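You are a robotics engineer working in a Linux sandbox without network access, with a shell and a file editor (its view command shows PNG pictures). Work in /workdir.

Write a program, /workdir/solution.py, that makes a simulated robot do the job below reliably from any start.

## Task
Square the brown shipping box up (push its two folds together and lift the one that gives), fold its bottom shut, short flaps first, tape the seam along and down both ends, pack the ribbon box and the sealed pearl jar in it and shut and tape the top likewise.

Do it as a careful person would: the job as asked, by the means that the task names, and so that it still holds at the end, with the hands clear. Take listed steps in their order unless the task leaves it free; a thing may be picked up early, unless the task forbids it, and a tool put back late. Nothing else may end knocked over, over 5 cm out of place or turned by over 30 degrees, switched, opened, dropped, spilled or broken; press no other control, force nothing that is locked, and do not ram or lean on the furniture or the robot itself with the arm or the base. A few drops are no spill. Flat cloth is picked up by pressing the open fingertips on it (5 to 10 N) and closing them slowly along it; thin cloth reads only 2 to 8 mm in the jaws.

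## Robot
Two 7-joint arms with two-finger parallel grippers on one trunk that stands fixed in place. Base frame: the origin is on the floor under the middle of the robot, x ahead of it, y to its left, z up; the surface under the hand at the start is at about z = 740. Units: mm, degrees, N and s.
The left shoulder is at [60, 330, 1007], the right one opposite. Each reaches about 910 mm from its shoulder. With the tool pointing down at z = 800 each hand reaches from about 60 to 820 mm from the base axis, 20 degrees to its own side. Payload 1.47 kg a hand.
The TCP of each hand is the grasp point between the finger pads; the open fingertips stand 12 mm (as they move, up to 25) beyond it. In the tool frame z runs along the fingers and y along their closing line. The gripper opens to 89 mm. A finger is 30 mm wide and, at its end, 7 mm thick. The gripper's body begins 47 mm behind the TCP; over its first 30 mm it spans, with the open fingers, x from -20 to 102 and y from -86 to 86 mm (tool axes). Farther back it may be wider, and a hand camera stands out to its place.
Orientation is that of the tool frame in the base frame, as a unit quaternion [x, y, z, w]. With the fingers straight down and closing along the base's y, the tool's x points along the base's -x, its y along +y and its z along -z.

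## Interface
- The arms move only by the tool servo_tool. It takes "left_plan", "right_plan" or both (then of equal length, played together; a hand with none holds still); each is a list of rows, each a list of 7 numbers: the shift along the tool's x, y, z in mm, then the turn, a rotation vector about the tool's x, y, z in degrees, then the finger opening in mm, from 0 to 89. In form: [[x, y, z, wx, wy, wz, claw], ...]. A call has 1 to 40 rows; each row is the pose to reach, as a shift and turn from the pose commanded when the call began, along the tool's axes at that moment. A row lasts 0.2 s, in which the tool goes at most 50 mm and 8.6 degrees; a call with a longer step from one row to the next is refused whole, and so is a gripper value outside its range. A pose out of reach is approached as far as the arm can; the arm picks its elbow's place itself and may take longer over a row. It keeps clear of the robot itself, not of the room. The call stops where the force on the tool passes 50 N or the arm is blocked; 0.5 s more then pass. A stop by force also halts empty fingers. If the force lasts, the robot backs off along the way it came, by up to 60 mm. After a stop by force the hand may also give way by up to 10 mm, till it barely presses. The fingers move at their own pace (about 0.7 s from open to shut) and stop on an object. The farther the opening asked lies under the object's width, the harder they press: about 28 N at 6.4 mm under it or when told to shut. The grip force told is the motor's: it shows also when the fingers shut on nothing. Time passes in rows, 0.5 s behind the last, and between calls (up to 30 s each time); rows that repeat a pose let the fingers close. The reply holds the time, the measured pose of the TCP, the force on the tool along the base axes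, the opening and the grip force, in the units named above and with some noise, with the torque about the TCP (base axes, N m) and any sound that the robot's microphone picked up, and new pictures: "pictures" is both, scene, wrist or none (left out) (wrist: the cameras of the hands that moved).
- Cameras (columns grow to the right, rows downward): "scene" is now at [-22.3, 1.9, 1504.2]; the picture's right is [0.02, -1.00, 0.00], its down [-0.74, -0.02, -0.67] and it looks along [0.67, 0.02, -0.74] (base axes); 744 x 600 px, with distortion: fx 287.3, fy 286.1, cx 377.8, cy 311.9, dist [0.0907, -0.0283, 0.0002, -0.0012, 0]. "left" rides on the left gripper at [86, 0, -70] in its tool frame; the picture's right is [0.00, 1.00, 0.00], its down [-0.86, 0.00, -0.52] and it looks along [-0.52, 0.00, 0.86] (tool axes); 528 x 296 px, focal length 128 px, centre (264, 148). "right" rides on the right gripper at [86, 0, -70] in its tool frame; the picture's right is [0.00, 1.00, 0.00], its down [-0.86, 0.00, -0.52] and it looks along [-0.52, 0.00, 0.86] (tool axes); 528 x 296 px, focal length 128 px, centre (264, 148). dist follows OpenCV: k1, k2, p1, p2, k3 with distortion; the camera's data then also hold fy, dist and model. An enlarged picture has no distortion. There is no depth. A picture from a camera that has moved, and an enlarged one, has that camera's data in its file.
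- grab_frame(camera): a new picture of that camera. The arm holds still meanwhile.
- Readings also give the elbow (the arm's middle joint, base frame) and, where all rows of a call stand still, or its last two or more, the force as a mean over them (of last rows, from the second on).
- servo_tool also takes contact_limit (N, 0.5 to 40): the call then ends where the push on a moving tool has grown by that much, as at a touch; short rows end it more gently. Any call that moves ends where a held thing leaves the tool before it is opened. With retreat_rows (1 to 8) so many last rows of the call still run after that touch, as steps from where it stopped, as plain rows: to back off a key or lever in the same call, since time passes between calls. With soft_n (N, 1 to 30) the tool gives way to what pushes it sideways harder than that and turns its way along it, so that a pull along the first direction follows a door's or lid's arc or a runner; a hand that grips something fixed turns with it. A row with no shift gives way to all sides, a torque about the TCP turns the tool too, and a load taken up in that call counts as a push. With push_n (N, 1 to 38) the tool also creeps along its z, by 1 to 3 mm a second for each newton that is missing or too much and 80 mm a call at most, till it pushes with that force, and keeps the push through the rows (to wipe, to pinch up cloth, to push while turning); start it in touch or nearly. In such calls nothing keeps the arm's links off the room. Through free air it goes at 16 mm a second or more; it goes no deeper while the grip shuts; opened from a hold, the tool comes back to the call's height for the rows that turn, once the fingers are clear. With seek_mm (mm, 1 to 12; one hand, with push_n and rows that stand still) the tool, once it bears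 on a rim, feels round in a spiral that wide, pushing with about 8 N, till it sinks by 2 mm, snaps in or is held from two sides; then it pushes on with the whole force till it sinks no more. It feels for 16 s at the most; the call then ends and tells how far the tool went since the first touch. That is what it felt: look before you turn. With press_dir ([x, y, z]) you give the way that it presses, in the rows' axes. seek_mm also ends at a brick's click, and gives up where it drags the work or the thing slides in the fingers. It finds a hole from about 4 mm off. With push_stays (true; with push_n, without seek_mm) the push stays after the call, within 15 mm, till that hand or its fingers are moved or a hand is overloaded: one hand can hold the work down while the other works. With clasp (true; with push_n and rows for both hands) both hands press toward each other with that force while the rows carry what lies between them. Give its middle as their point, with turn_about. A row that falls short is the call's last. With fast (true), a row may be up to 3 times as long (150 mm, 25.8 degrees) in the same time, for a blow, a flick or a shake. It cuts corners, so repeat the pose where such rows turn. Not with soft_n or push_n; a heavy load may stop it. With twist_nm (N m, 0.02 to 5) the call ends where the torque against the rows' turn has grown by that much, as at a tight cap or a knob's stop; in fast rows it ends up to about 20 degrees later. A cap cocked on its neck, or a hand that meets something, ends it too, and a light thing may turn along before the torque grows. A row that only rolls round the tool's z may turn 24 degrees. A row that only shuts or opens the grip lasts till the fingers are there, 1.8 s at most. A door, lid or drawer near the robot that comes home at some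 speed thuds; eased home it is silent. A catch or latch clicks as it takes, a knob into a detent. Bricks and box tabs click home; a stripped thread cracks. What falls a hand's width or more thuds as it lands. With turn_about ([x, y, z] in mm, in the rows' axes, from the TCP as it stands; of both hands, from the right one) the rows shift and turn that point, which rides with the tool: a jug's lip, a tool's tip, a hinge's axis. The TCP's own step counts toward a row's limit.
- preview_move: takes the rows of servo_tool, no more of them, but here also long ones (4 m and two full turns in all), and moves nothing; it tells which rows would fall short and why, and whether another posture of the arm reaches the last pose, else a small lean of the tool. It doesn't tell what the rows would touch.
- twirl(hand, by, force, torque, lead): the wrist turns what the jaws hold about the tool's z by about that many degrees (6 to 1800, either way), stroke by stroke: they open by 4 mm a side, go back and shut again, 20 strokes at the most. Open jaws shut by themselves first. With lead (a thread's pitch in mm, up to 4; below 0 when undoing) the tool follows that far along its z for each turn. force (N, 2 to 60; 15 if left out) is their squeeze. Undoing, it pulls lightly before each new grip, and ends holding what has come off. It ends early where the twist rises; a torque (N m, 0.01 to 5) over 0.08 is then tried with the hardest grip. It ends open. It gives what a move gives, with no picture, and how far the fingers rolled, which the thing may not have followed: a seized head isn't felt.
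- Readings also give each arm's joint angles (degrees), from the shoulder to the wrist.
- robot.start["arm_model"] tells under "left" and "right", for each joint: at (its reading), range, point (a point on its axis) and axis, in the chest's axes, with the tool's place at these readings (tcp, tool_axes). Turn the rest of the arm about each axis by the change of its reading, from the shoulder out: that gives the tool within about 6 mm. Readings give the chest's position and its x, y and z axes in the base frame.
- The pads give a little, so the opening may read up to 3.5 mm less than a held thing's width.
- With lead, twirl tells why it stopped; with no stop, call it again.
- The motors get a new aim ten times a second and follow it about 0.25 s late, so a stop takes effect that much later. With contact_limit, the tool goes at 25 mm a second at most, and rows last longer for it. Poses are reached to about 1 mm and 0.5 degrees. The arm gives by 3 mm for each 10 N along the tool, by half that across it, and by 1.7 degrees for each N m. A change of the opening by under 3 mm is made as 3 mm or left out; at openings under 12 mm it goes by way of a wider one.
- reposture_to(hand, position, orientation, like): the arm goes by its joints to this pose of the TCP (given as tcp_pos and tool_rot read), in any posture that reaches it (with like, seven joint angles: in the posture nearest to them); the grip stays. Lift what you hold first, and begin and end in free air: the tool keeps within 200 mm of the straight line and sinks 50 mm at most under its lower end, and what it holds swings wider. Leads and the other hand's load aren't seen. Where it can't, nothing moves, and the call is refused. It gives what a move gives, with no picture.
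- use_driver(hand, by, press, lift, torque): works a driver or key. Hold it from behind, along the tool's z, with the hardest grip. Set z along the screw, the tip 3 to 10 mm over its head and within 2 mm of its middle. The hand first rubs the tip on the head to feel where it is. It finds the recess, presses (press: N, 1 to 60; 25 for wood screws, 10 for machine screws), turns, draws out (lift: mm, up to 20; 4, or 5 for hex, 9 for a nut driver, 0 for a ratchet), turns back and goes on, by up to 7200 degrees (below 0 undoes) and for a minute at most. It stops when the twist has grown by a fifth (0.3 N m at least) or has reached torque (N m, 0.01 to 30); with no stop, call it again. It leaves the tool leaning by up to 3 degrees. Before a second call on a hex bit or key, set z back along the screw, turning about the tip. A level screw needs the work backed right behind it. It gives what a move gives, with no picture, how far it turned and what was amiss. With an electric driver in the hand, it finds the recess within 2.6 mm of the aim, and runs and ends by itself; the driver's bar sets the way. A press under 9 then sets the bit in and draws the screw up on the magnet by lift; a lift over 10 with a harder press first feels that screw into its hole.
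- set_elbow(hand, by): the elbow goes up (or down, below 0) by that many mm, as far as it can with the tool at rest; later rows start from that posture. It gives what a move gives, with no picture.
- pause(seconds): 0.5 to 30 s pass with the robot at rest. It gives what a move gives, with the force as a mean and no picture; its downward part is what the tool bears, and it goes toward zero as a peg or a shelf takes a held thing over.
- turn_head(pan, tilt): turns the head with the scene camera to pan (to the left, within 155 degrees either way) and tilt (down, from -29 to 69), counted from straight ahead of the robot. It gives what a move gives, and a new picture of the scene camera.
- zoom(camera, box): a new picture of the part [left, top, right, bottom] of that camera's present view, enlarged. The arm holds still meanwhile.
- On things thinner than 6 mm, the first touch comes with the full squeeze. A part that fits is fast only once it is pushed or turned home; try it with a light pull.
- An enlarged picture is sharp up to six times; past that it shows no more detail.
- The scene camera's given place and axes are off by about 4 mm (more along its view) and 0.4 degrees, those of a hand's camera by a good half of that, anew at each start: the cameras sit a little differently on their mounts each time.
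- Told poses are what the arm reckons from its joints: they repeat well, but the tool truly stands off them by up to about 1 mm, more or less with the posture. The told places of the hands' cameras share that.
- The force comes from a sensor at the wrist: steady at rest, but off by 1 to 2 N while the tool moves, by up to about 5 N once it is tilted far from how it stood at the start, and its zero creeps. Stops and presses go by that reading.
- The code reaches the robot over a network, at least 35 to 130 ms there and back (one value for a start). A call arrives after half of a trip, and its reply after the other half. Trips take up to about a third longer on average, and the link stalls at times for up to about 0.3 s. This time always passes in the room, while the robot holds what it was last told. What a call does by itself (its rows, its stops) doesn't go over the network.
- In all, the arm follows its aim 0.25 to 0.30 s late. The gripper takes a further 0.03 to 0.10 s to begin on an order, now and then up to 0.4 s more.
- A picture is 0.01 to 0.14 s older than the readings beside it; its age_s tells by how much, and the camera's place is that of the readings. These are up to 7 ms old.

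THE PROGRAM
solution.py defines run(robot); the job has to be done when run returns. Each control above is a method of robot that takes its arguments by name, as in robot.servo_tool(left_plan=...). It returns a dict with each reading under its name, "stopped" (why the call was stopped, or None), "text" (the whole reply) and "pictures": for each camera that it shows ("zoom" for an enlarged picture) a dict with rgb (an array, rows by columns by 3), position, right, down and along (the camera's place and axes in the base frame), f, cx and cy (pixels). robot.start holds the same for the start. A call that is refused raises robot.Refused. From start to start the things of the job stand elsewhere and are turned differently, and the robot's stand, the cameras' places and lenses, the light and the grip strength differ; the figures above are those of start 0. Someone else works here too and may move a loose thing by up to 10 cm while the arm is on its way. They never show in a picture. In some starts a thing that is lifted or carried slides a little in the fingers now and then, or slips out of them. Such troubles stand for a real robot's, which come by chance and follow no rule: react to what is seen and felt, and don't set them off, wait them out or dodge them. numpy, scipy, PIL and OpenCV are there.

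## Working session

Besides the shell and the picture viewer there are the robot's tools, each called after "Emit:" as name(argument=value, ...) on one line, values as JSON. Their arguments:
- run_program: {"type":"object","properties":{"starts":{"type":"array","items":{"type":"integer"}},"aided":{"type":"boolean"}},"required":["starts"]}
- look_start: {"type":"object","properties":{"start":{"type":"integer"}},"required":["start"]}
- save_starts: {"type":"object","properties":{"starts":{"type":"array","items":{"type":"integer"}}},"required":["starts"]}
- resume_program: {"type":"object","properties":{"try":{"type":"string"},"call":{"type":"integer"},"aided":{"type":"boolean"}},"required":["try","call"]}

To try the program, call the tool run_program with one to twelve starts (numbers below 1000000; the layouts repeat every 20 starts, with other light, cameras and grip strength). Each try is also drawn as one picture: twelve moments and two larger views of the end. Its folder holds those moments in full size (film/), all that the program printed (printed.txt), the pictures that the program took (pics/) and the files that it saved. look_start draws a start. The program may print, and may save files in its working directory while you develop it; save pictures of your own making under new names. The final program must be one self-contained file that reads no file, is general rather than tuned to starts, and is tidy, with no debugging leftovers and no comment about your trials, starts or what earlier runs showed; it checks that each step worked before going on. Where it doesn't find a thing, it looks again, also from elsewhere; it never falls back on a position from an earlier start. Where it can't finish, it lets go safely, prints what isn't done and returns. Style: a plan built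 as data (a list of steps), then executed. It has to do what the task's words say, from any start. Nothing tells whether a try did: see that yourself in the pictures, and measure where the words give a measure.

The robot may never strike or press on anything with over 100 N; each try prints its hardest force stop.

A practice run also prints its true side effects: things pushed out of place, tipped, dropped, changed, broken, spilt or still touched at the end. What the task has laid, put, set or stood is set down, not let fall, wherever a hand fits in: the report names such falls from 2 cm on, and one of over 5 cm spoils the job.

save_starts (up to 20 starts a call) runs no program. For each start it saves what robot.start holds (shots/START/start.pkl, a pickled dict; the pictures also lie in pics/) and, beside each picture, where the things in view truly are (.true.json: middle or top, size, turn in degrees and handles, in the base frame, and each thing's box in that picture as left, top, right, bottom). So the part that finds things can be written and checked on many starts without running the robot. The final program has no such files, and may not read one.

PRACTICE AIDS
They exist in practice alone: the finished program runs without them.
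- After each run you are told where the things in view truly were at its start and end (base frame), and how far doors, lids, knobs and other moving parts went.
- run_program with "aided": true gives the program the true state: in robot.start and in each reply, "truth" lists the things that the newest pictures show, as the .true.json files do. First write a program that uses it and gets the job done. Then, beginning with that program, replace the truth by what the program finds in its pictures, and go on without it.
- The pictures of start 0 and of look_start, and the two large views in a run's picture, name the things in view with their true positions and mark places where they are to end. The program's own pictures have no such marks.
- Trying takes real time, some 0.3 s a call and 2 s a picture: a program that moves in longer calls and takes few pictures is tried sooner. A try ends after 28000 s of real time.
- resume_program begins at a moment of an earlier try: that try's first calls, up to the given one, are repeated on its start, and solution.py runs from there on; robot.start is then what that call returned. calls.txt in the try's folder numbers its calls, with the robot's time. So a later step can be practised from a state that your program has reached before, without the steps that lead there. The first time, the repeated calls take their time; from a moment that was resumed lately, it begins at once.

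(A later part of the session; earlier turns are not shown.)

View /workdir/pics/all0.png

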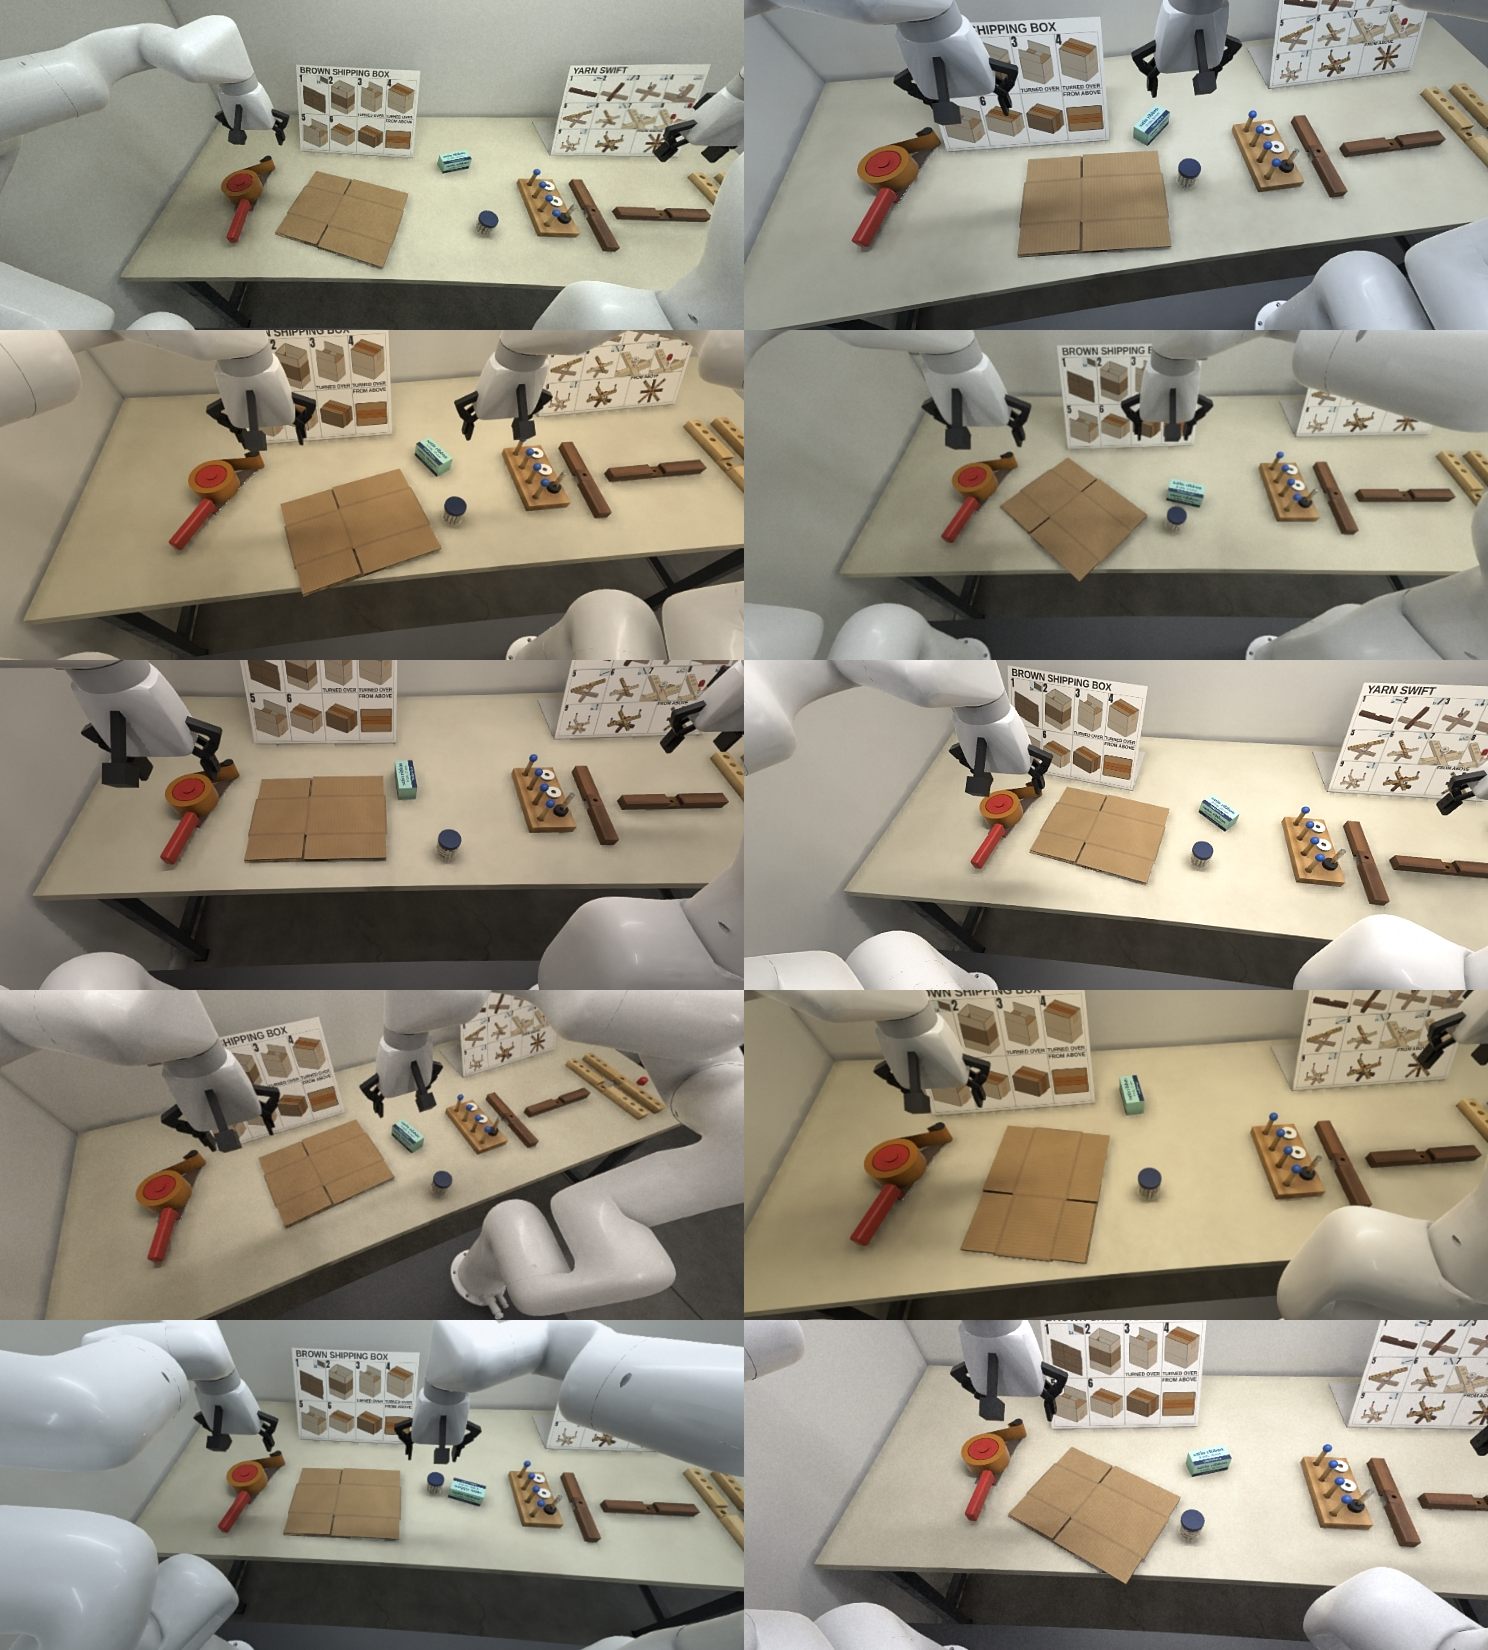

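View /workdir/pics/all1.png

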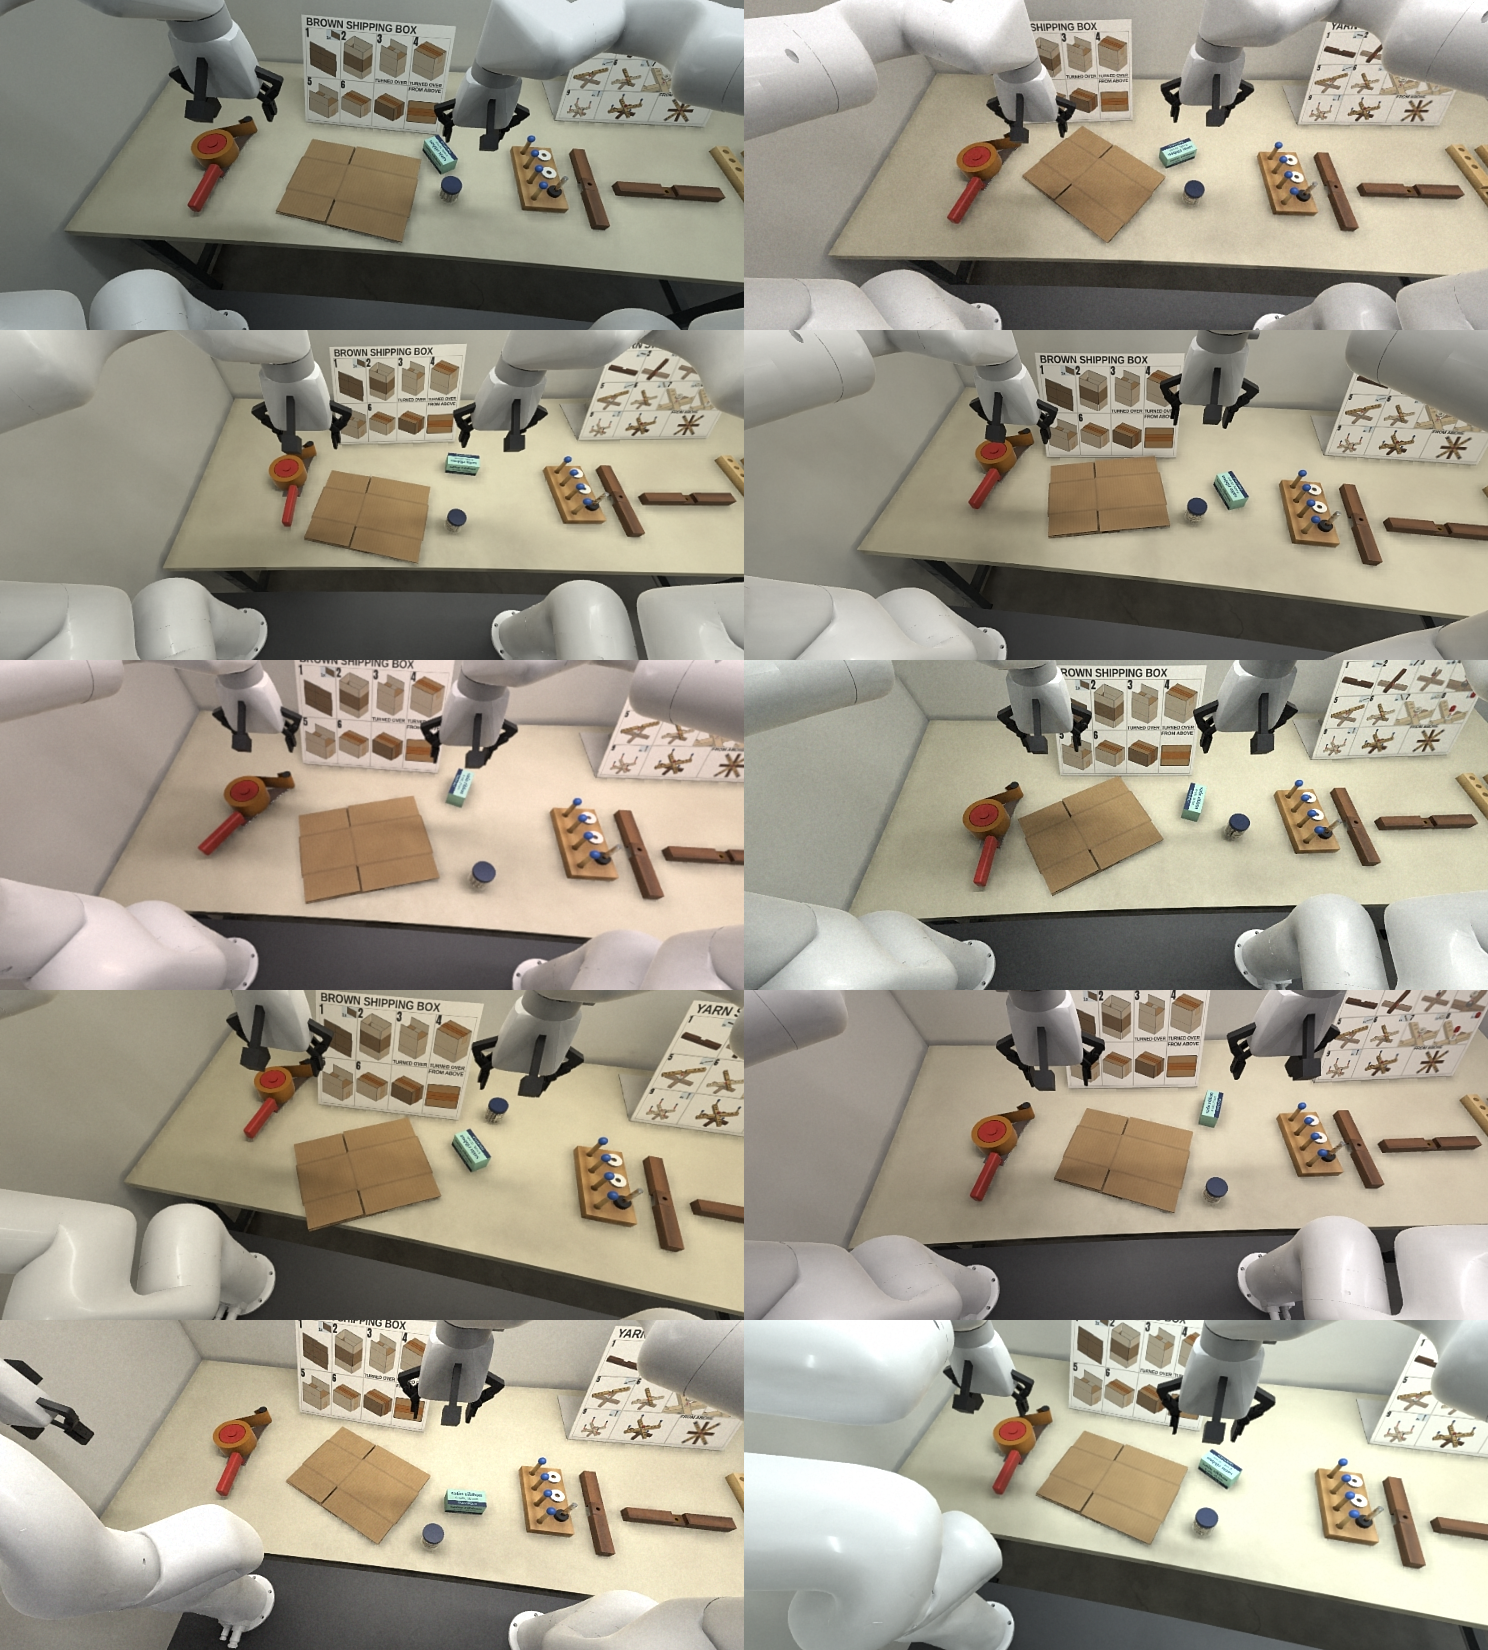

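```bash
cd /workdir; cat > tools_ls.py <<'E'
import json,pickle
for s in range(20):
    seen={}
    for c in ('scene','left','right'):
        for t in json.load(open(f'shots/{s}/pics/000_{c}.true.json'))['things']:
            seen.setdefault(t['name'],t)
    o=f'{s:2d} '
    for n in ('brown shipping box inside','ribbon box','sealed pearl jar','red tape gun','leaflet'):
        t=seen.get(n)
        if t: o+=f"{n[:6]} {[int(v) for v in t.get('centre',t.get('top'))][:2]} {t['yaw']:.0f} "+(str(t['size']) if n=='leaflet' else '')+' | '
    print(o)
E
python3 tools_ls.py
```

```text
 0 brown  [450, 205] -107  | ribbon [693, -241] -74  | sealed [437, -292] 25  | red ta [521, 445] 2  | 
 1 brown  [362, 77] -95  | ribbon [604, -175] -46  | sealed [429, -229] 58  | leafle [695, 146] -94 [420.0, 193.0, 265.0] | 
 2 brown  [354, 47] -76  | ribbon [612, -236] -152  | sealed [419, -247] -1  | 
 3 brown  [461, 219] -133  | ribbon [504, -194] -106  | sealed [407, -154] 76  | red ta [504, 416] -15  | leafle [806, -38] -88 [420.0, 193.0, 265.0] | 
 4 brown  [475, 205] -90  | ribbon [634, -91] 3  | sealed [418, -177] -137  | 
 5 brown  [491, 203] -101  | ribbon [616, -207] -133  | sealed [455, -149] 49  | 
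 6 brown  [445, -21] -85  | ribbon [508, -362] -164  | sealed [306, -368] 107  | 
 7 brown  [366, 95] -12  | ribbon [707, -98] 5  | sealed [415, -107] 12  | red ta [486, 459] -16  | 
 8 brown  [475, 205] -90  | ribbon [572, -239] 72  | sealed [591, -140] 15  | red ta [544, 452] -10  | 
 9 brown  [436, 177] -119  | ribbon [594, -194] -73  | sealed [391, -136] -81  | 
10 brown  [418, 187] -100  | ribbon [571, -130] 31  | sealed [446, -151] 6  | 
11 brown  [473, 194] -127  | ribbon [557, -145] 115  | sealed [410, -176] -151  | red ta [465, 435] -12  | 
12 brown  [365, 108] -103  | ribbon [578, -273] 82  | sealed [357, -218] -153  | red ta [498, 286] 0  | 
13 brown  [457, 176] -78  | ribbon [563, -239] 23  | sealed [472, -137] -84  | red ta [578, 472] -8  | leafle [770, 134] -84 [420.0, 193.0, 265.0] | 
14 brown  [308, 120] -75  | ribbon [575, -194] 160  | sealed [296, -224] 61  | red ta [464, 413] -27  | leafle [748, 71] -92 [420.0, 193.0, 265.0] | 
15 brown  [333, 106] -63  | ribbon [486, -239] 160  | sealed [391, -340] -67  | red ta [401, 340] -3  | leafle [707, -49] -92 [420.0, 193.0, 265.0] | 
16 brown  [309, 185] -62  | ribbon [496, -120] 36  | sealed [639, -178] -32  | leafle [693, 132] -86 [420.0, 193.0, 265.0] | 
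17 brown  [377, 53] -109  | ribbon [548, -294] -20  | sealed [273, -249] -127  | red ta [431, 335] -13  | 
18 brown  [415, 213] -119  | ribbon [379, -177] -88  | sealed [261, -91] -105  | red ta [474, 503] 0  | 
19 brown  [454, 225] -106  | ribbon [569, -135] 55  | sealed [389, -103] -136  | red ta [536, 442] -1  | 
```

```bash
cd /workdir; cat > solution.py <<'E'
import numpy as np, json, os
def run(robot):
    print(os.getcwd(), [m for m in dir(robot) if not m.startswith('_')])
    print(json.dumps(robot.start.get('truth'),default=str)[:6000])
    r=robot.zoom(camera='scene',box=[290,195,430,305])
    print(r['text']); print({k:(v.shape if k=='rgb' else v) for k,v in r['pictures']['zoom'].items()})
    r=robot.zoom(camera='scene',box=[190,285,310,390])
    r=robot.zoom(camera='scene',box=[265,295,415,415])
    r=robot.zoom(camera='left',box=[255,0,385,175])
    print({k:(v.shape if k=='rgb' else v) for k,v in r['pictures']['zoom'].items()})
    r=robot.zoom(camera='scene',box=[420,280,520,385])
    r=robot.zoom(camera='scene',box=[200,200,310,300])
E
```

```text
(no output)
```

Emit:
run_program(starts=[0], aided=true)

```text
start 0: the program ran to its end; ended at 0 s after 6 calls; force stops 0; side effects: none; picture: runs/002_start0/film.png
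truly, at the start (base frame, mm): ribbon box middle [693.0, -241.0, 764.0], turned -74.0 degrees; brown shipping box inside top [450.0, 205.0, 813.0], turned -107.0 degrees; sealed pearl jar middle [437.0, -292.0, 771.0], turned 25.0 degrees; red tape gun middle [521.0, 445.0, 769.0], turned 2.0 degrees; brown shipping box left wall middle [511.0, 218.0, 748.0], turned to 2.0 degrees (shut 90.0, open 0.0); upper foot middle [500.0, -615.0, 753.0], turned -2.0 degrees; swift spindle middle [465.0, -517.0, 790.0], turned 90.0 degrees; brown shipping box left bottom flap middle [423.0, 245.0, 748.0], turned to 0.0 degrees (shut 90.0, open 0.0); brown shipping box left top flap middle [599.0, 190.0, 748.0], turned to 0.0 degrees (shut 90.0, open 0.0); bearing ring middle [525.0, -517.0, 768.0], turned 90.0 degrees; yarn peg middle [445.0, -465.0, 789.0], turned 90.0 degrees; yarn peg middle [495.0, -465.0, 789.0], turned 90.0 degrees; brown shipping box front bottom flap middle [410.0, 218.0, 742.0], turned to 0.0 degrees (shut 90.0, open 0.0); brown shipping box front top flap middle [594.0, 160.0, 742.0], turned to 0.0 degrees (shut 90.0, open 0.0); yarn peg middle [545.0, -465.0, 789.0], turned 90.0 degrees; bearing ring middle [585.0, -517.0, 768.0], turned 90.0 degrees
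truly, at the end (base frame, mm): ribbon box middle [693.0, -241.0, 764.0], turned -74.0 degrees; brown shipping box inside top [450.0, 205.0, 813.0], turned -107.0 degrees; sealed pearl jar middle [437.0, -292.0, 771.0], turned 25.0 degrees; red tape gun middle [521.0, 445.0, 769.0], turned 2.0 degrees; brown shipping box left wall middle [511.0, 218.0, 748.0], turned to 2.0 degrees (shut 90.0, open 0.0); upper foot middle [500.0, -615.0, 753.0], turned -2.0 degrees; swift spindle middle [465.0, -517.0, 790.0], turned 90.0 degrees; brown shipping box left bottom flap middle [423.0, 245.0, 748.0], turned to 0.0 degrees (shut 90.0, open 0.0); brown shipping box left top flap middle [599.0, 190.0, 748.0], turned to 0.0 degrees (shut 90.0, open 0.0); bearing ring middle [525.0, -517.0, 768.0], turned 90.0 degrees; yarn peg middle [445.0, -465.0, 789.0], turned 90.0 degrees; yarn peg middle [495.0, -465.0, 789.0], turned 90.0 degrees; brown shipping box front bottom flap middle [410.0, 218.0, 742.0], turned to 0.0 degrees (shut 90.0, open 0.0); brown shipping box front top flap middle [594.0, 160.0, 742.0], turned to 0.0 degrees (shut 90.0, open 0.0); yarn peg middle [545.0, -465.0, 789.0], turned 90.0 degrees; bearing ring middle [585.0, -517.0, 768.0], turned 90.0 degrees
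truly, parts that move: brown shipping box left wall turns from 90 (shut) to 0 (open) degrees: 2 at the start, 2 to 2 on the way, 2 at the end; brown shipping box left bottom flap turns from 90 (shut) to 0 (open) degrees: 0 at the start, 0 to 0 on the way, 0 at the end; brown shipping box left top flap turns from 90 (shut) to 0 (open) degrees: 0 at the start, 0 to 0 on the way, 0 at the end; brown shipping box front bottom flap turns from 90 (shut) to 0 (open) degrees: 0 at the start, 0 to 0 on the way, 0 at the end; brown shipping box front top flap turns from 90 (shut) to 0 (open) degrees: 0 at the start, 0 to 0 on the way, 0 at the end
ut_open": [90.0, 0.0]}, {"name": "upper foot", "centre": [500.0, -615.0, 753.0], "size": [240.0, 30.0, 26.0], "yaw": -2.0, "tilt": 0, "foot_top_z": [740.0, 766.0]}, {"name": "swift spindle", "centre": [465.0, -517.0, 790.0], "size": [32.0, 32.0, 88.0], "yaw": 90.0, "tilt": 0, "foot_top_z": [746.0, 834.0]}, {"name": "brown shipping box left bottom flap", "centre": [423.0, 245.0, 748.0], "handles": [[390.0, 232.0, 749.0]], "moves": "turns", "axis": [-0.3, -0.95, 0.03], "pivot": [457.0, 235.0, 748.0], "now": 0.0, "shut_open": [90.0, 0.0]}, {"name": "brown shipping box left top flap", "centre": [599.0, 190.0, 748.0], "handles": [[625.0, 182.0, 748.0]], "moves": "turns", "axis": [0.3, 0.95, -0.03], "pivot": [565.0, 201.0, 748.0], "now": 0.0, "shut_open": [90.0, 0.0]}, {"name": "bearing ring", "centre": [525.0, -517.0, 768.0], "size": [36.0, 36.0, 8.0], "yaw": 90.0, "tilt": 0, "foot_top_z": [764.0, 772.0]}, {"name": "yarn peg", "centre": [445.0, -465.0, 789.0], "size": [20.0, 20.0, 90.0], "yaw": 90.0, "tilt": 0, "foot_top_z": [744.0, 834.0]}, {"name": "yarn peg", "centre": [495.0, -465.0, 789.0], "size": [20.0, 20.0, 90.0], "yaw": 90.0, "tilt":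 0, "foot_top_z": [744.0, 834.0]}, {"name": "brown shipping box front bottom flap", "centre": [410.0, 218.0, 742.0], "handles": [[394.0, 257.0, 742.0]], "moves": "turns", "axis": [0.3, 0.95, 0.0], "pivot": [444.0, 207.0, 742.0], "now": 0.0, "shut_open": [90.0, 0.0]}, {"name": "brown shipping box front top flap", "centre": [594.0, 160.0, 742.0], "handles": [[620.0, 152.0, 742.0]], "moves": "turns", "axis": [-0.3, -0.95, 0.0], "pivot": [560.0, 171.0, 742.0], "now": 0.0, "shut_open": [90.0, 0.0]}, {"name": "yarn peg", "centre": [545.0, -465.0, 789.0], "size": [20.0, 20.0, 90.0], "yaw": 90.0, "tilt": 0, "foot_top_z": [744.0, 834.0]}, {"name": "bearing ring", "centre": [585.0, -517.0, 768.0], "size": [36.0, 36.0, 8.0], "yaw": 90.0, "tilt": 0, "foot_top_z": [764.0, 772.0]}]
5.35 times; it has an f, cx and cy of its own
{'position': array([ -22.3,    1.9, 1504.2]), 'right': array([ 0.0234, -0.9997,  0.    ]), 'down': array([-0.7412, -0.0174, -0.6711]), 'along': array([ 0.6709,  0.0157, -0.7414]), 'f': 1536.3, 'cx': 465.4, 'cy': 629.3, 'age_s': 0.051, 'rgb': (603, 744, 3)}
{'position': array([ 453. ,  321.7, 1069.5]), 'right': array([-0.0019,  1.    ,  0.0022]), 'down': array([8.554e-01, 5.000e-04, 5.180e-01]), 'along': array([ 0.518 ,  0.0029, -0.8554]), 'f': 215.6, 'cx': 169.3, 'cy': 250.3, 'age_s': 0.043, 'rgb': (296, 528, 3)}
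```

```bash
cd /workdir; ls -R runs/002_start0; head -c 700 runs/002_start0/printed.txt; cat runs/002_start0/calls.txt
```

```text
runs/002_start0:
calls.txt
film
film.png
pics
printed.txt
solution.py

runs/002_start0/film:
00_0s.png
01_0s.png
02_0s.png
03_0s.png
04_0s.png
05_0s.png
06_0s.png
07_0s.png
08_0s.png
09_0s.png
10_0s.png
11_0s.png

runs/002_start0/pics:
000_left.json
000_left.png
000_right.json
000_right.png
000_scene.json
000_scene.png
001_zoom.json
001_zoom.png
002_zoom.json
002_zoom.png
003_zoom.json
003_zoom.png
004_zoom.json
004_zoom.png
005_zoom.json
005_zoom.png
006_zoom.json
006_zoom.png
/workdir/runs/002_start0 ['Refused', 'start']
[{"name": "ribbon box", "centre": [693.0, -241.0, 764.0], "size": [100.0, 48.0, 48.0], "yaw": -74.0, "tilt": 0, "foot_top_z": [740.0, 788.0]}, {"name": "brown shipping box inside", "top": [450.0, 205.0, 813.0], "size": [188.0, 128.0], "yaw": -107.0}, {"name": "sealed pearl jar", "centre": [437.0, -292.0, 771.0], "size": [53.0, 53.0, 62.0], "yaw": 25.0, "tilt": 0, "foot_top_z": [740.0, 802.0]}, {"name": "red tape gun", "centre": [521.0, 445.0, 769.0], "size": [307.0, 125.0, 58.0], "yaw": 2.0, "tilt": 0, "foot_top_z": [740.0, 798.0], "handles": [[429.0, 424.0, 769.0]]}, {"name": "brown shipping box left wall", "centre": [511.0, 218.0, 748.0], "move1 0.1 s zoom
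2 0.1 s zoom
3 0.2 s zoom
4 0.2 s zoom
5 0.3 s zoom
6 0.4 s zoom
```

View /workdir/runs/002_start0/pics/001_zoom.png

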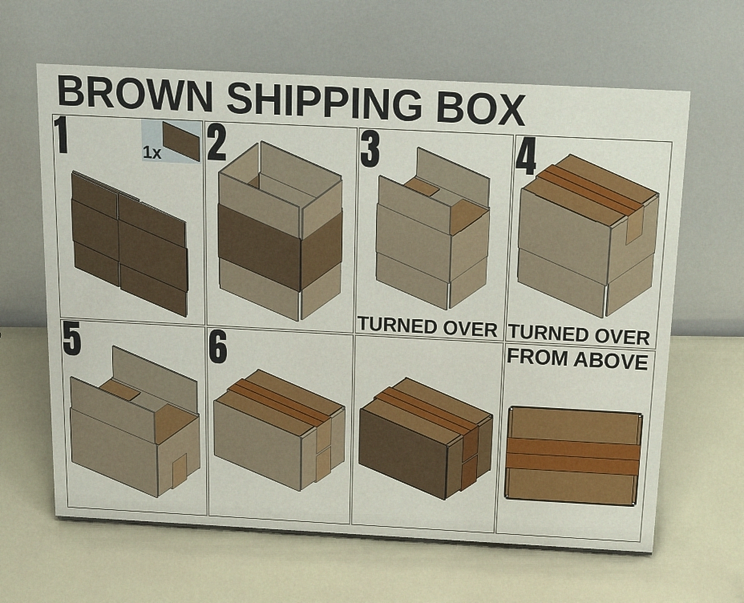

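View /workdir/runs/002_start0/pics/002_zoom.png

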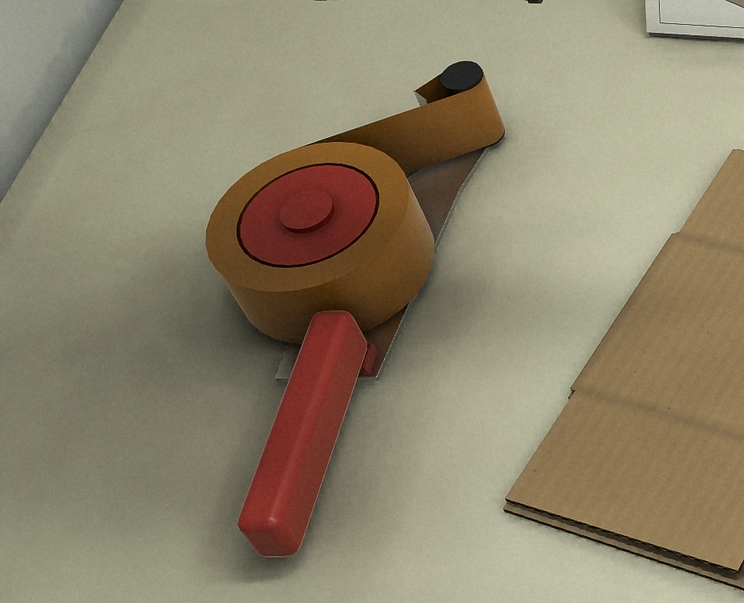

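View /workdir/runs/002_start0/pics/003_zoom.png

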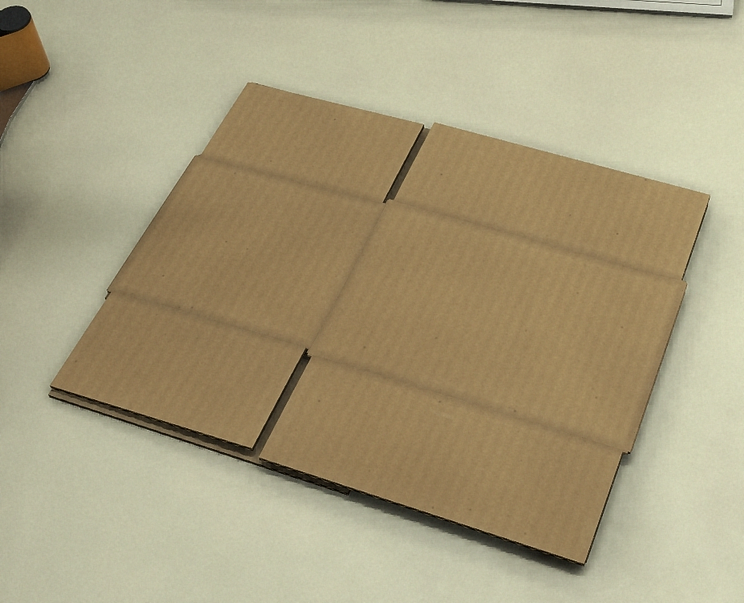

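View /workdir/runs/002_start0/film.png

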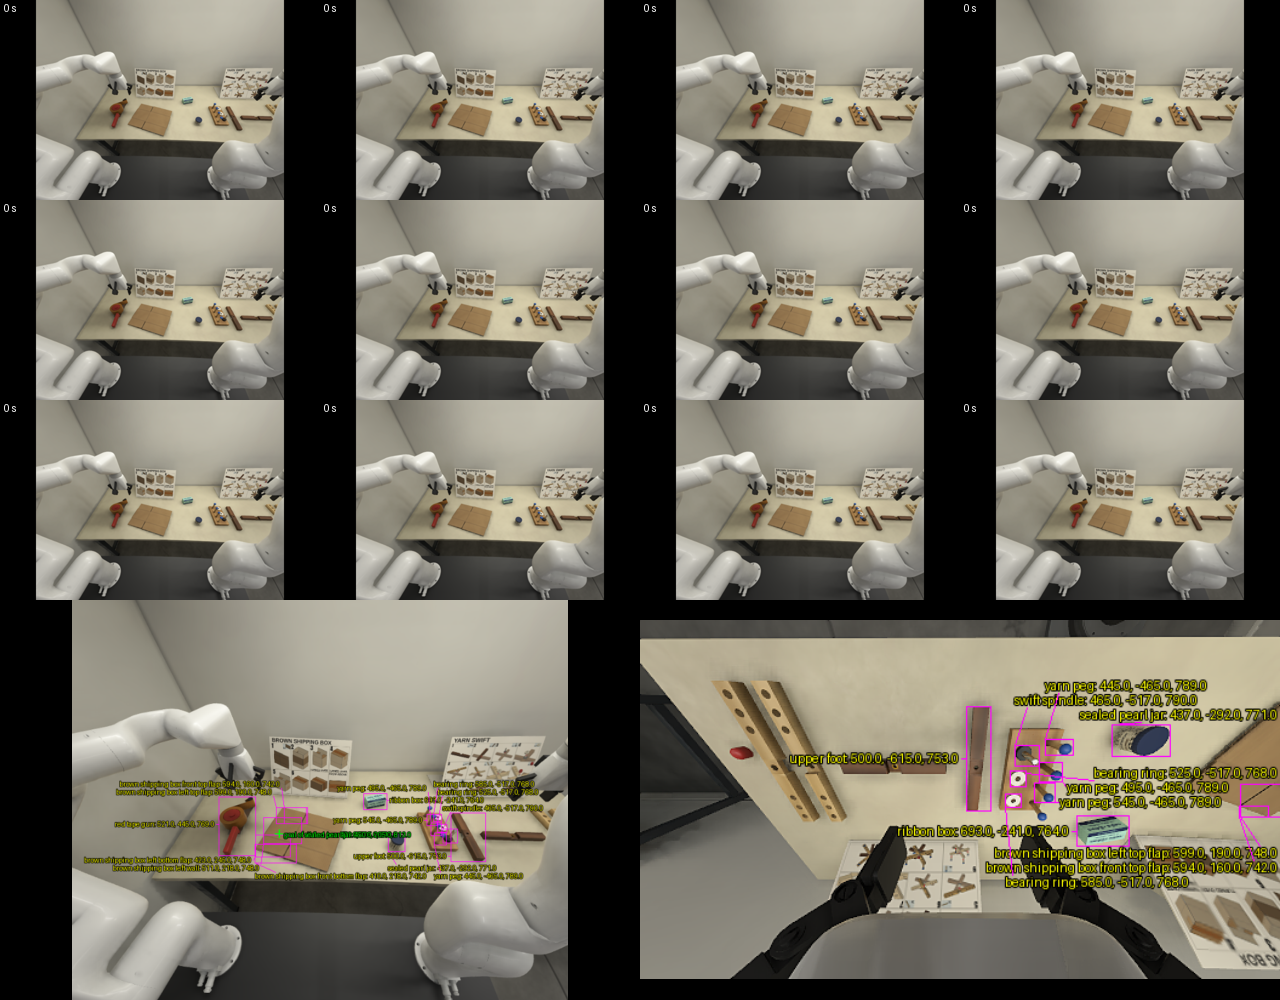

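```bash
mkdir -p /workdir/dev; cd /workdir/dev; cat > base.py <<'E'
import json
import numpy as np
import cv2
from scipy.spatial.transform import Rotation as Rot

SIDES = ("left", "right")
UP = np.array([0.0, 0.0, 1.0])


def vec(*a):
    return np.array(a, float)


def unit(v):
    v = np.asarray(v, float)
    return v / np.linalg.norm(v)


def turn(axis, deg):
    return Rot.from_rotvec(unit(axis) * np.radians(deg)).as_matrix()


def pose(p, R):
    T = np.eye(4)
    T[:3, :3] = R
    T[:3, 3] = p
    return T


def aim(z, y=None, x=None):
    """Tool axes with the fingers along z and the closing line near y (or the camera side near x)."""
    z = unit(z)
    if y is None:
        y = np.cross(z, x)
    y = unit(np.asarray(y, float) - z * np.dot(y, z))
    return np.column_stack([np.cross(y, z), y, z])


def shifted(T, d):
    T = T.copy()
    T[:3, 3] += d
    return T


def about(point, axis, deg):
    R = turn(axis, deg)
    return pose(np.asarray(point, float) - R @ point, R)


def blend(A, B, s):
    w = Rot.from_matrix(A[:3, :3].T @ B[:3, :3]).as_rotvec()
    return pose(A[:3, 3] + s * (B[:3, 3] - A[:3, 3]), A[:3, :3] @ Rot.from_rotvec(w * s).as_matrix())


def gap(A, B):
    return (np.linalg.norm(A[:3, 3] - B[:3, 3]),
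            np.degrees(Rot.from_matrix(A[:3, :3].T @ B[:3, :3]).magnitude()))


class Rig:
    def __init__(self, robot):
        self.robot = robot
        self.r = robot.start
        self.cmd = {s: self.at(s) for s in SIDES}
        self.claw = {s: float(np.clip(self.r[s + "_gripper_width"], 0, 89)) for s in SIDES}
        self.n = 0

    def at(self, s):
        return pose(self.r[s + "_tcp_pos"], Rot.from_quat(self.r[s + "_tool_rot"]).as_matrix())

    def force(self, s):
        return np.array(self.r[s + "_ft_force"], float)

    def joints(self, s):
        return np.array(self.r[s + "_joint angles"], float)

    def width(self, s):
        return self.r[s + "_gripper_width"]

    def call(self, name, **kw):
        self.n += 1
        r = getattr(self.robot, name)(**kw)
        if "left_tcp_pos" in r:
            self.r = r
        return r

    def move(self, left=None, right=None, claw=None, mm=30.0, deg=7.0, hold=0, **kw):
        ways = {s: ([w] if isinstance(w, np.ndarray) else list(w)) for s, w in (("left", left), ("right", right)) if w is not None}
        claw = claw or {}
        for s in claw:
            ways.setdefault(s, [self.cmd[s]])
        legs = max(len(w) for w in ways.values())
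        rows = {s: [] for s in ways}
        prev = {s: self.cmd[s] for s in ways}
        for i in range(legs):
            nxt = {s: w[min(i, len(w) - 1)] for s, w in ways.items()}
            n = max(max(int(np.ceil(max(g[0] / mm, g[1] / deg) - 1e-6)), 1) for g in (gap(prev[s], nxt[s]) for s in ways))
            for s in ways:
                rows[s] += [blend(prev[s], nxt[s], (k + 1) / n) for k in range(n)]
            prev = nxt
        for s in ways:
            rows[s] += [rows[s][-1]] * hold
            self.claw[s] = float(claw.get(s, self.claw[s]))
        total = len(next(iter(rows.values())))
        for a in range(0, total, 40):
            plans = {}
            for s in ways:
                inv = np.linalg.inv(self.cmd[s])
                plans[s + "_plan"] = [[*map(float, D[:3, 3]), *map(float, Rot.from_matrix(D[:3, :3]).as_rotvec(degrees=True)), self.claw[s]]
                                      for D in (inv @ T for T in rows[s][a:a + 40])]
            r = self.call("servo_tool", **plans, **kw)
            for s in ways:
                want = rows[s][a:a + 40][-1]
                d, w = gap(want, self.at(s))
                self.cmd[s] = self.at(s) if (r["stopped"] or d > 15 or w > 6 or "push_n" in kw or "soft_n" in kw) else want
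            if r["stopped"]:
                break
        return r

    def repost(self, s, T, like=None):
        kw = {} if like is None else {"like": [float(v) for v in like]}
        r = self.call("reposture_to", hand=s, position=[float(v) for v in T[:3, 3]],
                      orientation=[float(v) for v in Rot.from_matrix(T[:3, :3]).as_quat()], **kw)
        self.cmd[s] = self.at(s)
        return r

    def zoom_at(self, cam, point, span):
        """Enlarged picture about a point."""
        if cam == "scene":
            c = self.scene
            w, h = 744, 600
        else:
            T = self.at(cam)
            R = T[:3, :3]
            c = dict(position=T[:3, 3] + R @ vec(86, 0, -70), right=R @ vec(0, 1, 0), down=R @ vec(-.855, 0, -.518), along=R @ vec(-.518, 0, .855), f=128, cx=264, cy=148)
            w, h = 528, 296
        d = np.asarray(point, float) - c["position"]
        z = d @ c["along"]
        u, v = c["cx"] + c["f"] * (d @ c["right"]) / z, c["cy"] + c["f"] * (d @ c["down"]) / z
        hh = min(span / 2 * c["f"] / z, h / 2 - 1)
        hw = min(hh * w / h, w / 2 - 1)
        u, v = np.clip(u, hw, w - hw), np.clip(v, hh, h - hh)
        return self.call("zoom", camera=cam, box=[int(u - hw), int(v - hh), int(u + hw), int(v + hh)])["pictures"]["zoom"]


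def say(g, tag, *sides):
    r = g.r
    o = f"[{g.n}] {tag} t={r['t']} stop={r['stopped']}"
    for s in sides or SIDES:
        o += f"\n    {s} p={r[s+'_tcp_pos']} dcmd={np.round(g.at(s)[:3,3]-g.cmd[s][:3,3],1)} F={r[s+'_ft_force']} M={r[s+'_wrist_torque']} w={r[s+'_gripper_width']} gf={r[s+'_grasp_force']} q={np.round(r[s+'_joint angles']).astype(int)}"
    extra = [l for l in r["text"].split("\n") if not l.startswith(("t:", "left_", "right_", "chest", "head pan"))]
    print(o, *extra, sep="\n    ")


def boxtruth(r):
    for t in r.get("truth") or []:
        if "shipping" in t["name"] or "tape" in t["name"]:
            print("    ", t["name"].replace("brown shipping box", "B"), t.get("centre", t.get("top")), *[f"{k}={t[k]}" for k in ("now", "yaw", "tilt", "size", "handles") if k in t and not (k=="handles" and "flap" in t["name"])])
E
cat > /workdir/dev/mk.sh <<'E'
#!/bin/bash
# usage: mk.sh file1 file2 ...  -> concatenates into solution.py
cd /workdir/dev; cat "$@" > /workdir/solution.py; python3 -m py_compile /workdir/solution.py && echo ok
E
chmod +x mk.sh
cat > e1.py <<'E'

def look(g, s, eye, target, up):
    """put hand camera at eye, looking at target"""
    along = unit(np.array(target, float) - eye)
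    right = unit(np.cross(along, up))
    down = np.cross(along, right)
    C = np.column_stack([right, down, along])
    Ct = np.column_stack([vec(0,1,0), unit([-.855,0,-.518]), unit([-.518,0,.855])])
    R = C @ Ct.T
    return pose(np.array(eye,float) - R @ vec(86,0,-70), R)

def run(robot):
    g = Rig(robot); g.scene = robot.start["pictures"]["scene"]
    # straight down views
    for eye, tgt in (((640,470,960),(640,470,769)), ((500,450,1000),(500,450,769))):
        T = look(g,"left",vec(*eye),tgt,vec(-1,0,0))
        print(T.round(2))
        g.move(left=T,pictures="wrist"); say(g,"top","left")
        g.zoom_at("left",tgt,130 if eye[0]>600 else 200)
    # from the front/left
    T = look(g,"left",vec(680,600,900),(650,470,769),vec(0,0,-1))
    print(T.round(2))
    g.move(left=shifted(T,vec(0,0,100)));g.move(left=T,pictures="both"); say(g,"side","left")
    g.zoom_at("left",(650,470,769),120)
E
./mk.sh base.py e1.py
```

```text
ok
```

Emit:
run_program(starts=[0], aided=true)

```text
start 0: the program ran to its end; ended at 6 s after 7 calls; force stops 0; side effects: none; picture: runs/003_start0/film.png
truly, at the start (base frame, mm): ribbon box middle [693.0, -241.0, 764.0], turned -74.0 degrees; brown shipping box inside top [450.0, 205.0, 813.0], turned -107.0 degrees; sealed pearl jar middle [437.0, -292.0, 771.0], turned 25.0 degrees; red tape gun middle [521.0, 445.0, 769.0], turned 2.0 degrees; brown shipping box left wall middle [511.0, 218.0, 748.0], turned to 2.0 degrees (shut 90.0, open 0.0); upper foot middle [500.0, -615.0, 753.0], turned -2.0 degrees; swift spindle middle [465.0, -517.0, 790.0], turned 90.0 degrees; brown shipping box left bottom flap middle [423.0, 245.0, 748.0], turned to 0.0 degrees (shut 90.0, open 0.0); brown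 shipping box left top flap middle [599.0, 190.0, 748.0], turned to 0.0 degrees (shut 90.0, open 0.0); bearing ring middle [525.0, -517.0, 768.0], turned 90.0 degrees; yarn peg middle [445.0, -465.0, 789.0], turned 90.0 degrees; yarn peg middle [495.0, -465.0, 789.0], turned 90.0 degrees; brown shipping box front bottom flap middle [410.0, 218.0, 742.0], turned to 0.0 degrees (shut 90.0, open 0.0); brown shipping box front top flap middle [594.0, 160.0, 742.0], turned to 0.0 degrees (shut 90.0, open 0.0); yarn peg middle [545.0, -465.0, 789.0], turned 90.0 degrees; bearing ring middle [585.0, -517.0, 768.0], turned 90.0 degrees
truly, at the end (base frame, mm): brown shipping box middle [502.0, 189.0, 742.0], turned -107.0 degrees; ribbon box middle [693.0, -241.0, 764.0], turned -74.0 degrees; brown shipping box inside top [450.0, 205.0, 813.0], turned -107.0 degrees; sealed pearl jar middle [437.0, -292.0, 771.0], turned 25.0 degrees; red tape gun middle [521.0, 445.0, 769.0], turned 2.0 degrees; upper foot middle [500.0, -615.0, 753.0], turned -2.0 degrees; swift spindle middle [465.0, -517.0, 790.0], turned 90.0 degrees; brown shipping box left wall middle [511.0, 218.0, 748.0], turned to 2.0 degrees (shut 90.0, open 0.0); bearing ring middle [525.0, -517.0, 768.0], turned 90.0 degrees; brown shipping box left bottom flap middle [423.0, 245.0, 748.0], turned to 0.0 degrees (shut 90.0, open 0.0); yarn peg middle [445.0, -465.0, 789.0], turned 90.0 degrees; yarn peg middle [495.0, -465.0, 789.0], turned 90.0 degrees; yarn peg middle [545.0, -465.0, 789.0], turned 90.0 degrees; brown shipping box left top flap middle [599.0, 190.0, 748.0], turned to 0.0 degrees (shut 90.0, open 0.0); bearing ring middle [585.0, -517.0, 768.0], turned 90.0 degrees; lower foot middle [500.0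, -805.0, 753.0], turned -90.0 degrees
truly, parts that move: brown shipping box left wall turns from 90 (shut) to 0 (open) degrees: 2 at the start, 2 to 2 on the way, 2 at the end; brown shipping box left bottom flap turns from 90 (shut) to 0 (open) degrees: 0 at the start, 0 to 0 on the way, 0 at the end; brown shipping box left top flap turns from 90 (shut) to 0 (open) degrees: 0 at the start, 0 to 0 on the way, 0 at the end; brown shipping box front bottom flap turns from 90 (shut) to 0 (open) degrees: 0 at the start, 0 to 0 on the way, 0 at the end; brown shipping box front top flap turns from 90 (shut) to 0 (open) degrees: 0 at the start, 0 to 0 on the way, 0 at the end
[[-8.6000e-01  0.0000e+00 -5.2000e-01  6.7728e+02]
 [ 0.0000e+00  1.0000e+00  0.0000e+00  4.7000e+02]
 [ 5.2000e-01  0.0000e+00 -8.6000e-01  8.5557e+02]
 [ 0.0000e+00  0.0000e+00  0.0000e+00  1.0000e+00]]
[1] top t=2.4 stop=None
    left p=[648.6, 438.9, 884.6] dcmd=[0. 0. 0.] F=[-0.1, 0.0, 0.1] M=[0.0, -0.02, 0.0] w=88.8 gf=0.0 q=[ 155  -72 -112   32  -60  119 -175]
    left hand out of reach, approached as far as the arm can: row 8 (row 8: joint 7 at its end (1 is at the shoulder); short by 24.0 mm and 3.0 degrees)
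    left joints allow a turn about the tool's z of: [0.0, -350.0]
[[-8.6000e-01  0.0000e+00 -5.2000e-01  5.3728e+02]
 [ 0.0000e+00  1.0000e+00  0.0000e+00  4.5000e+02]
 [ 5.2000e-01  0.0000e+00 -8.6000e-01  8.9557e+02]
 [ 0.0000e+00  0.0000e+00  0.0000e+00  1.0000e+00]]
[3] top t=3.9 stop=None
    left p=[536.8, 449.1, 896.8] dcmd=[-0.5 -0.9  1.2] F=[0.2, 0.1, -0.1] M=[-0.02, 0.04, 0.02] w=88.8 gf=0.0 q=[ 125  -64 -101   76  -52  116 -159]
    left joints allow a turn about the tool's z of: [20.0, -360.0]
[[ 2.2000e-01  9.7000e-01 -6.0000e-02  6.5737e+02]
 [ 9.4000e-01 -2.2000e-01 -2.4000e-01  5.0194e+02]
 [-2.5000e-01  0.0000e+00 -9.7000e-01  8.5344e+02]
 [ 0.0000e+00  0.0000e+00  0.0000e+00  1.0000e+00]]
[6] side t=6.2 stop=None
    left p=[563.4, 460.6, 907.4] dcmd=[0. 0. 0.] F=[-0.2, 0.1, 0.1] M=[-0.01, -0.03, 0.0] w=88.8 gf=0.0 q=[ 128  -89  -66   74  -86  136 -176]
    left hand out of reach, approached as far as the arm can: row 1 (row 1: joint 7 at its end (1 is at the shoulder); short by 8.0 mm and 6.0 degrees)
    left joints allow a turn about the tool's z of: [0.0, -350.0]
```

```bash
cd /workdir; ls runs/003_start0/pics | grep png; cat > dev/mont.py <<'E'
import sys
from PIL import Image, ImageDraw
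# usage: mont.py out cols [scale] files...
out,cols=sys.argv[1],int(sys.argv[2]); fs=sys.argv[3:]; sc=1.0
try: sc=float(fs[0]); fs=fs[1:]
except ValueError: pass
ims=[Image.open(f).convert('RGB') for f in fs]
ims=[i.resize((int(i.width*sc),int(i.height*sc)),Image.LANCZOS) for i in ims]
w=max(i.width for i in ims)
rows=[ims[k:k+cols] for k in range(0,len(ims),cols)]
W=Image.new('RGB',(w*cols,sum(max(i.height for i in r) for r in rows)))
y=0;n=0
for r in rows:
    for j,i in enumerate(r):
        ImageDraw.Draw(i).text((3,3),fs[n].split('/')[-1],fill=(255,255,0)); n+=1
        W.paste(i,(j*w,y))
    y+=max(i.height for i in r)
W.save(out)
E
python3 dev/mont.py pics/m.png 2 1.3 runs/003_start0/pics/00[1-9]*_{zoom,left}.png
```

```text
000_left.png
000_right.png
000_scene.png
001_left.png
002_zoom.png
003_left.png
004_zoom.png
007_left.png
007_scene.png
008_zoom.png
```

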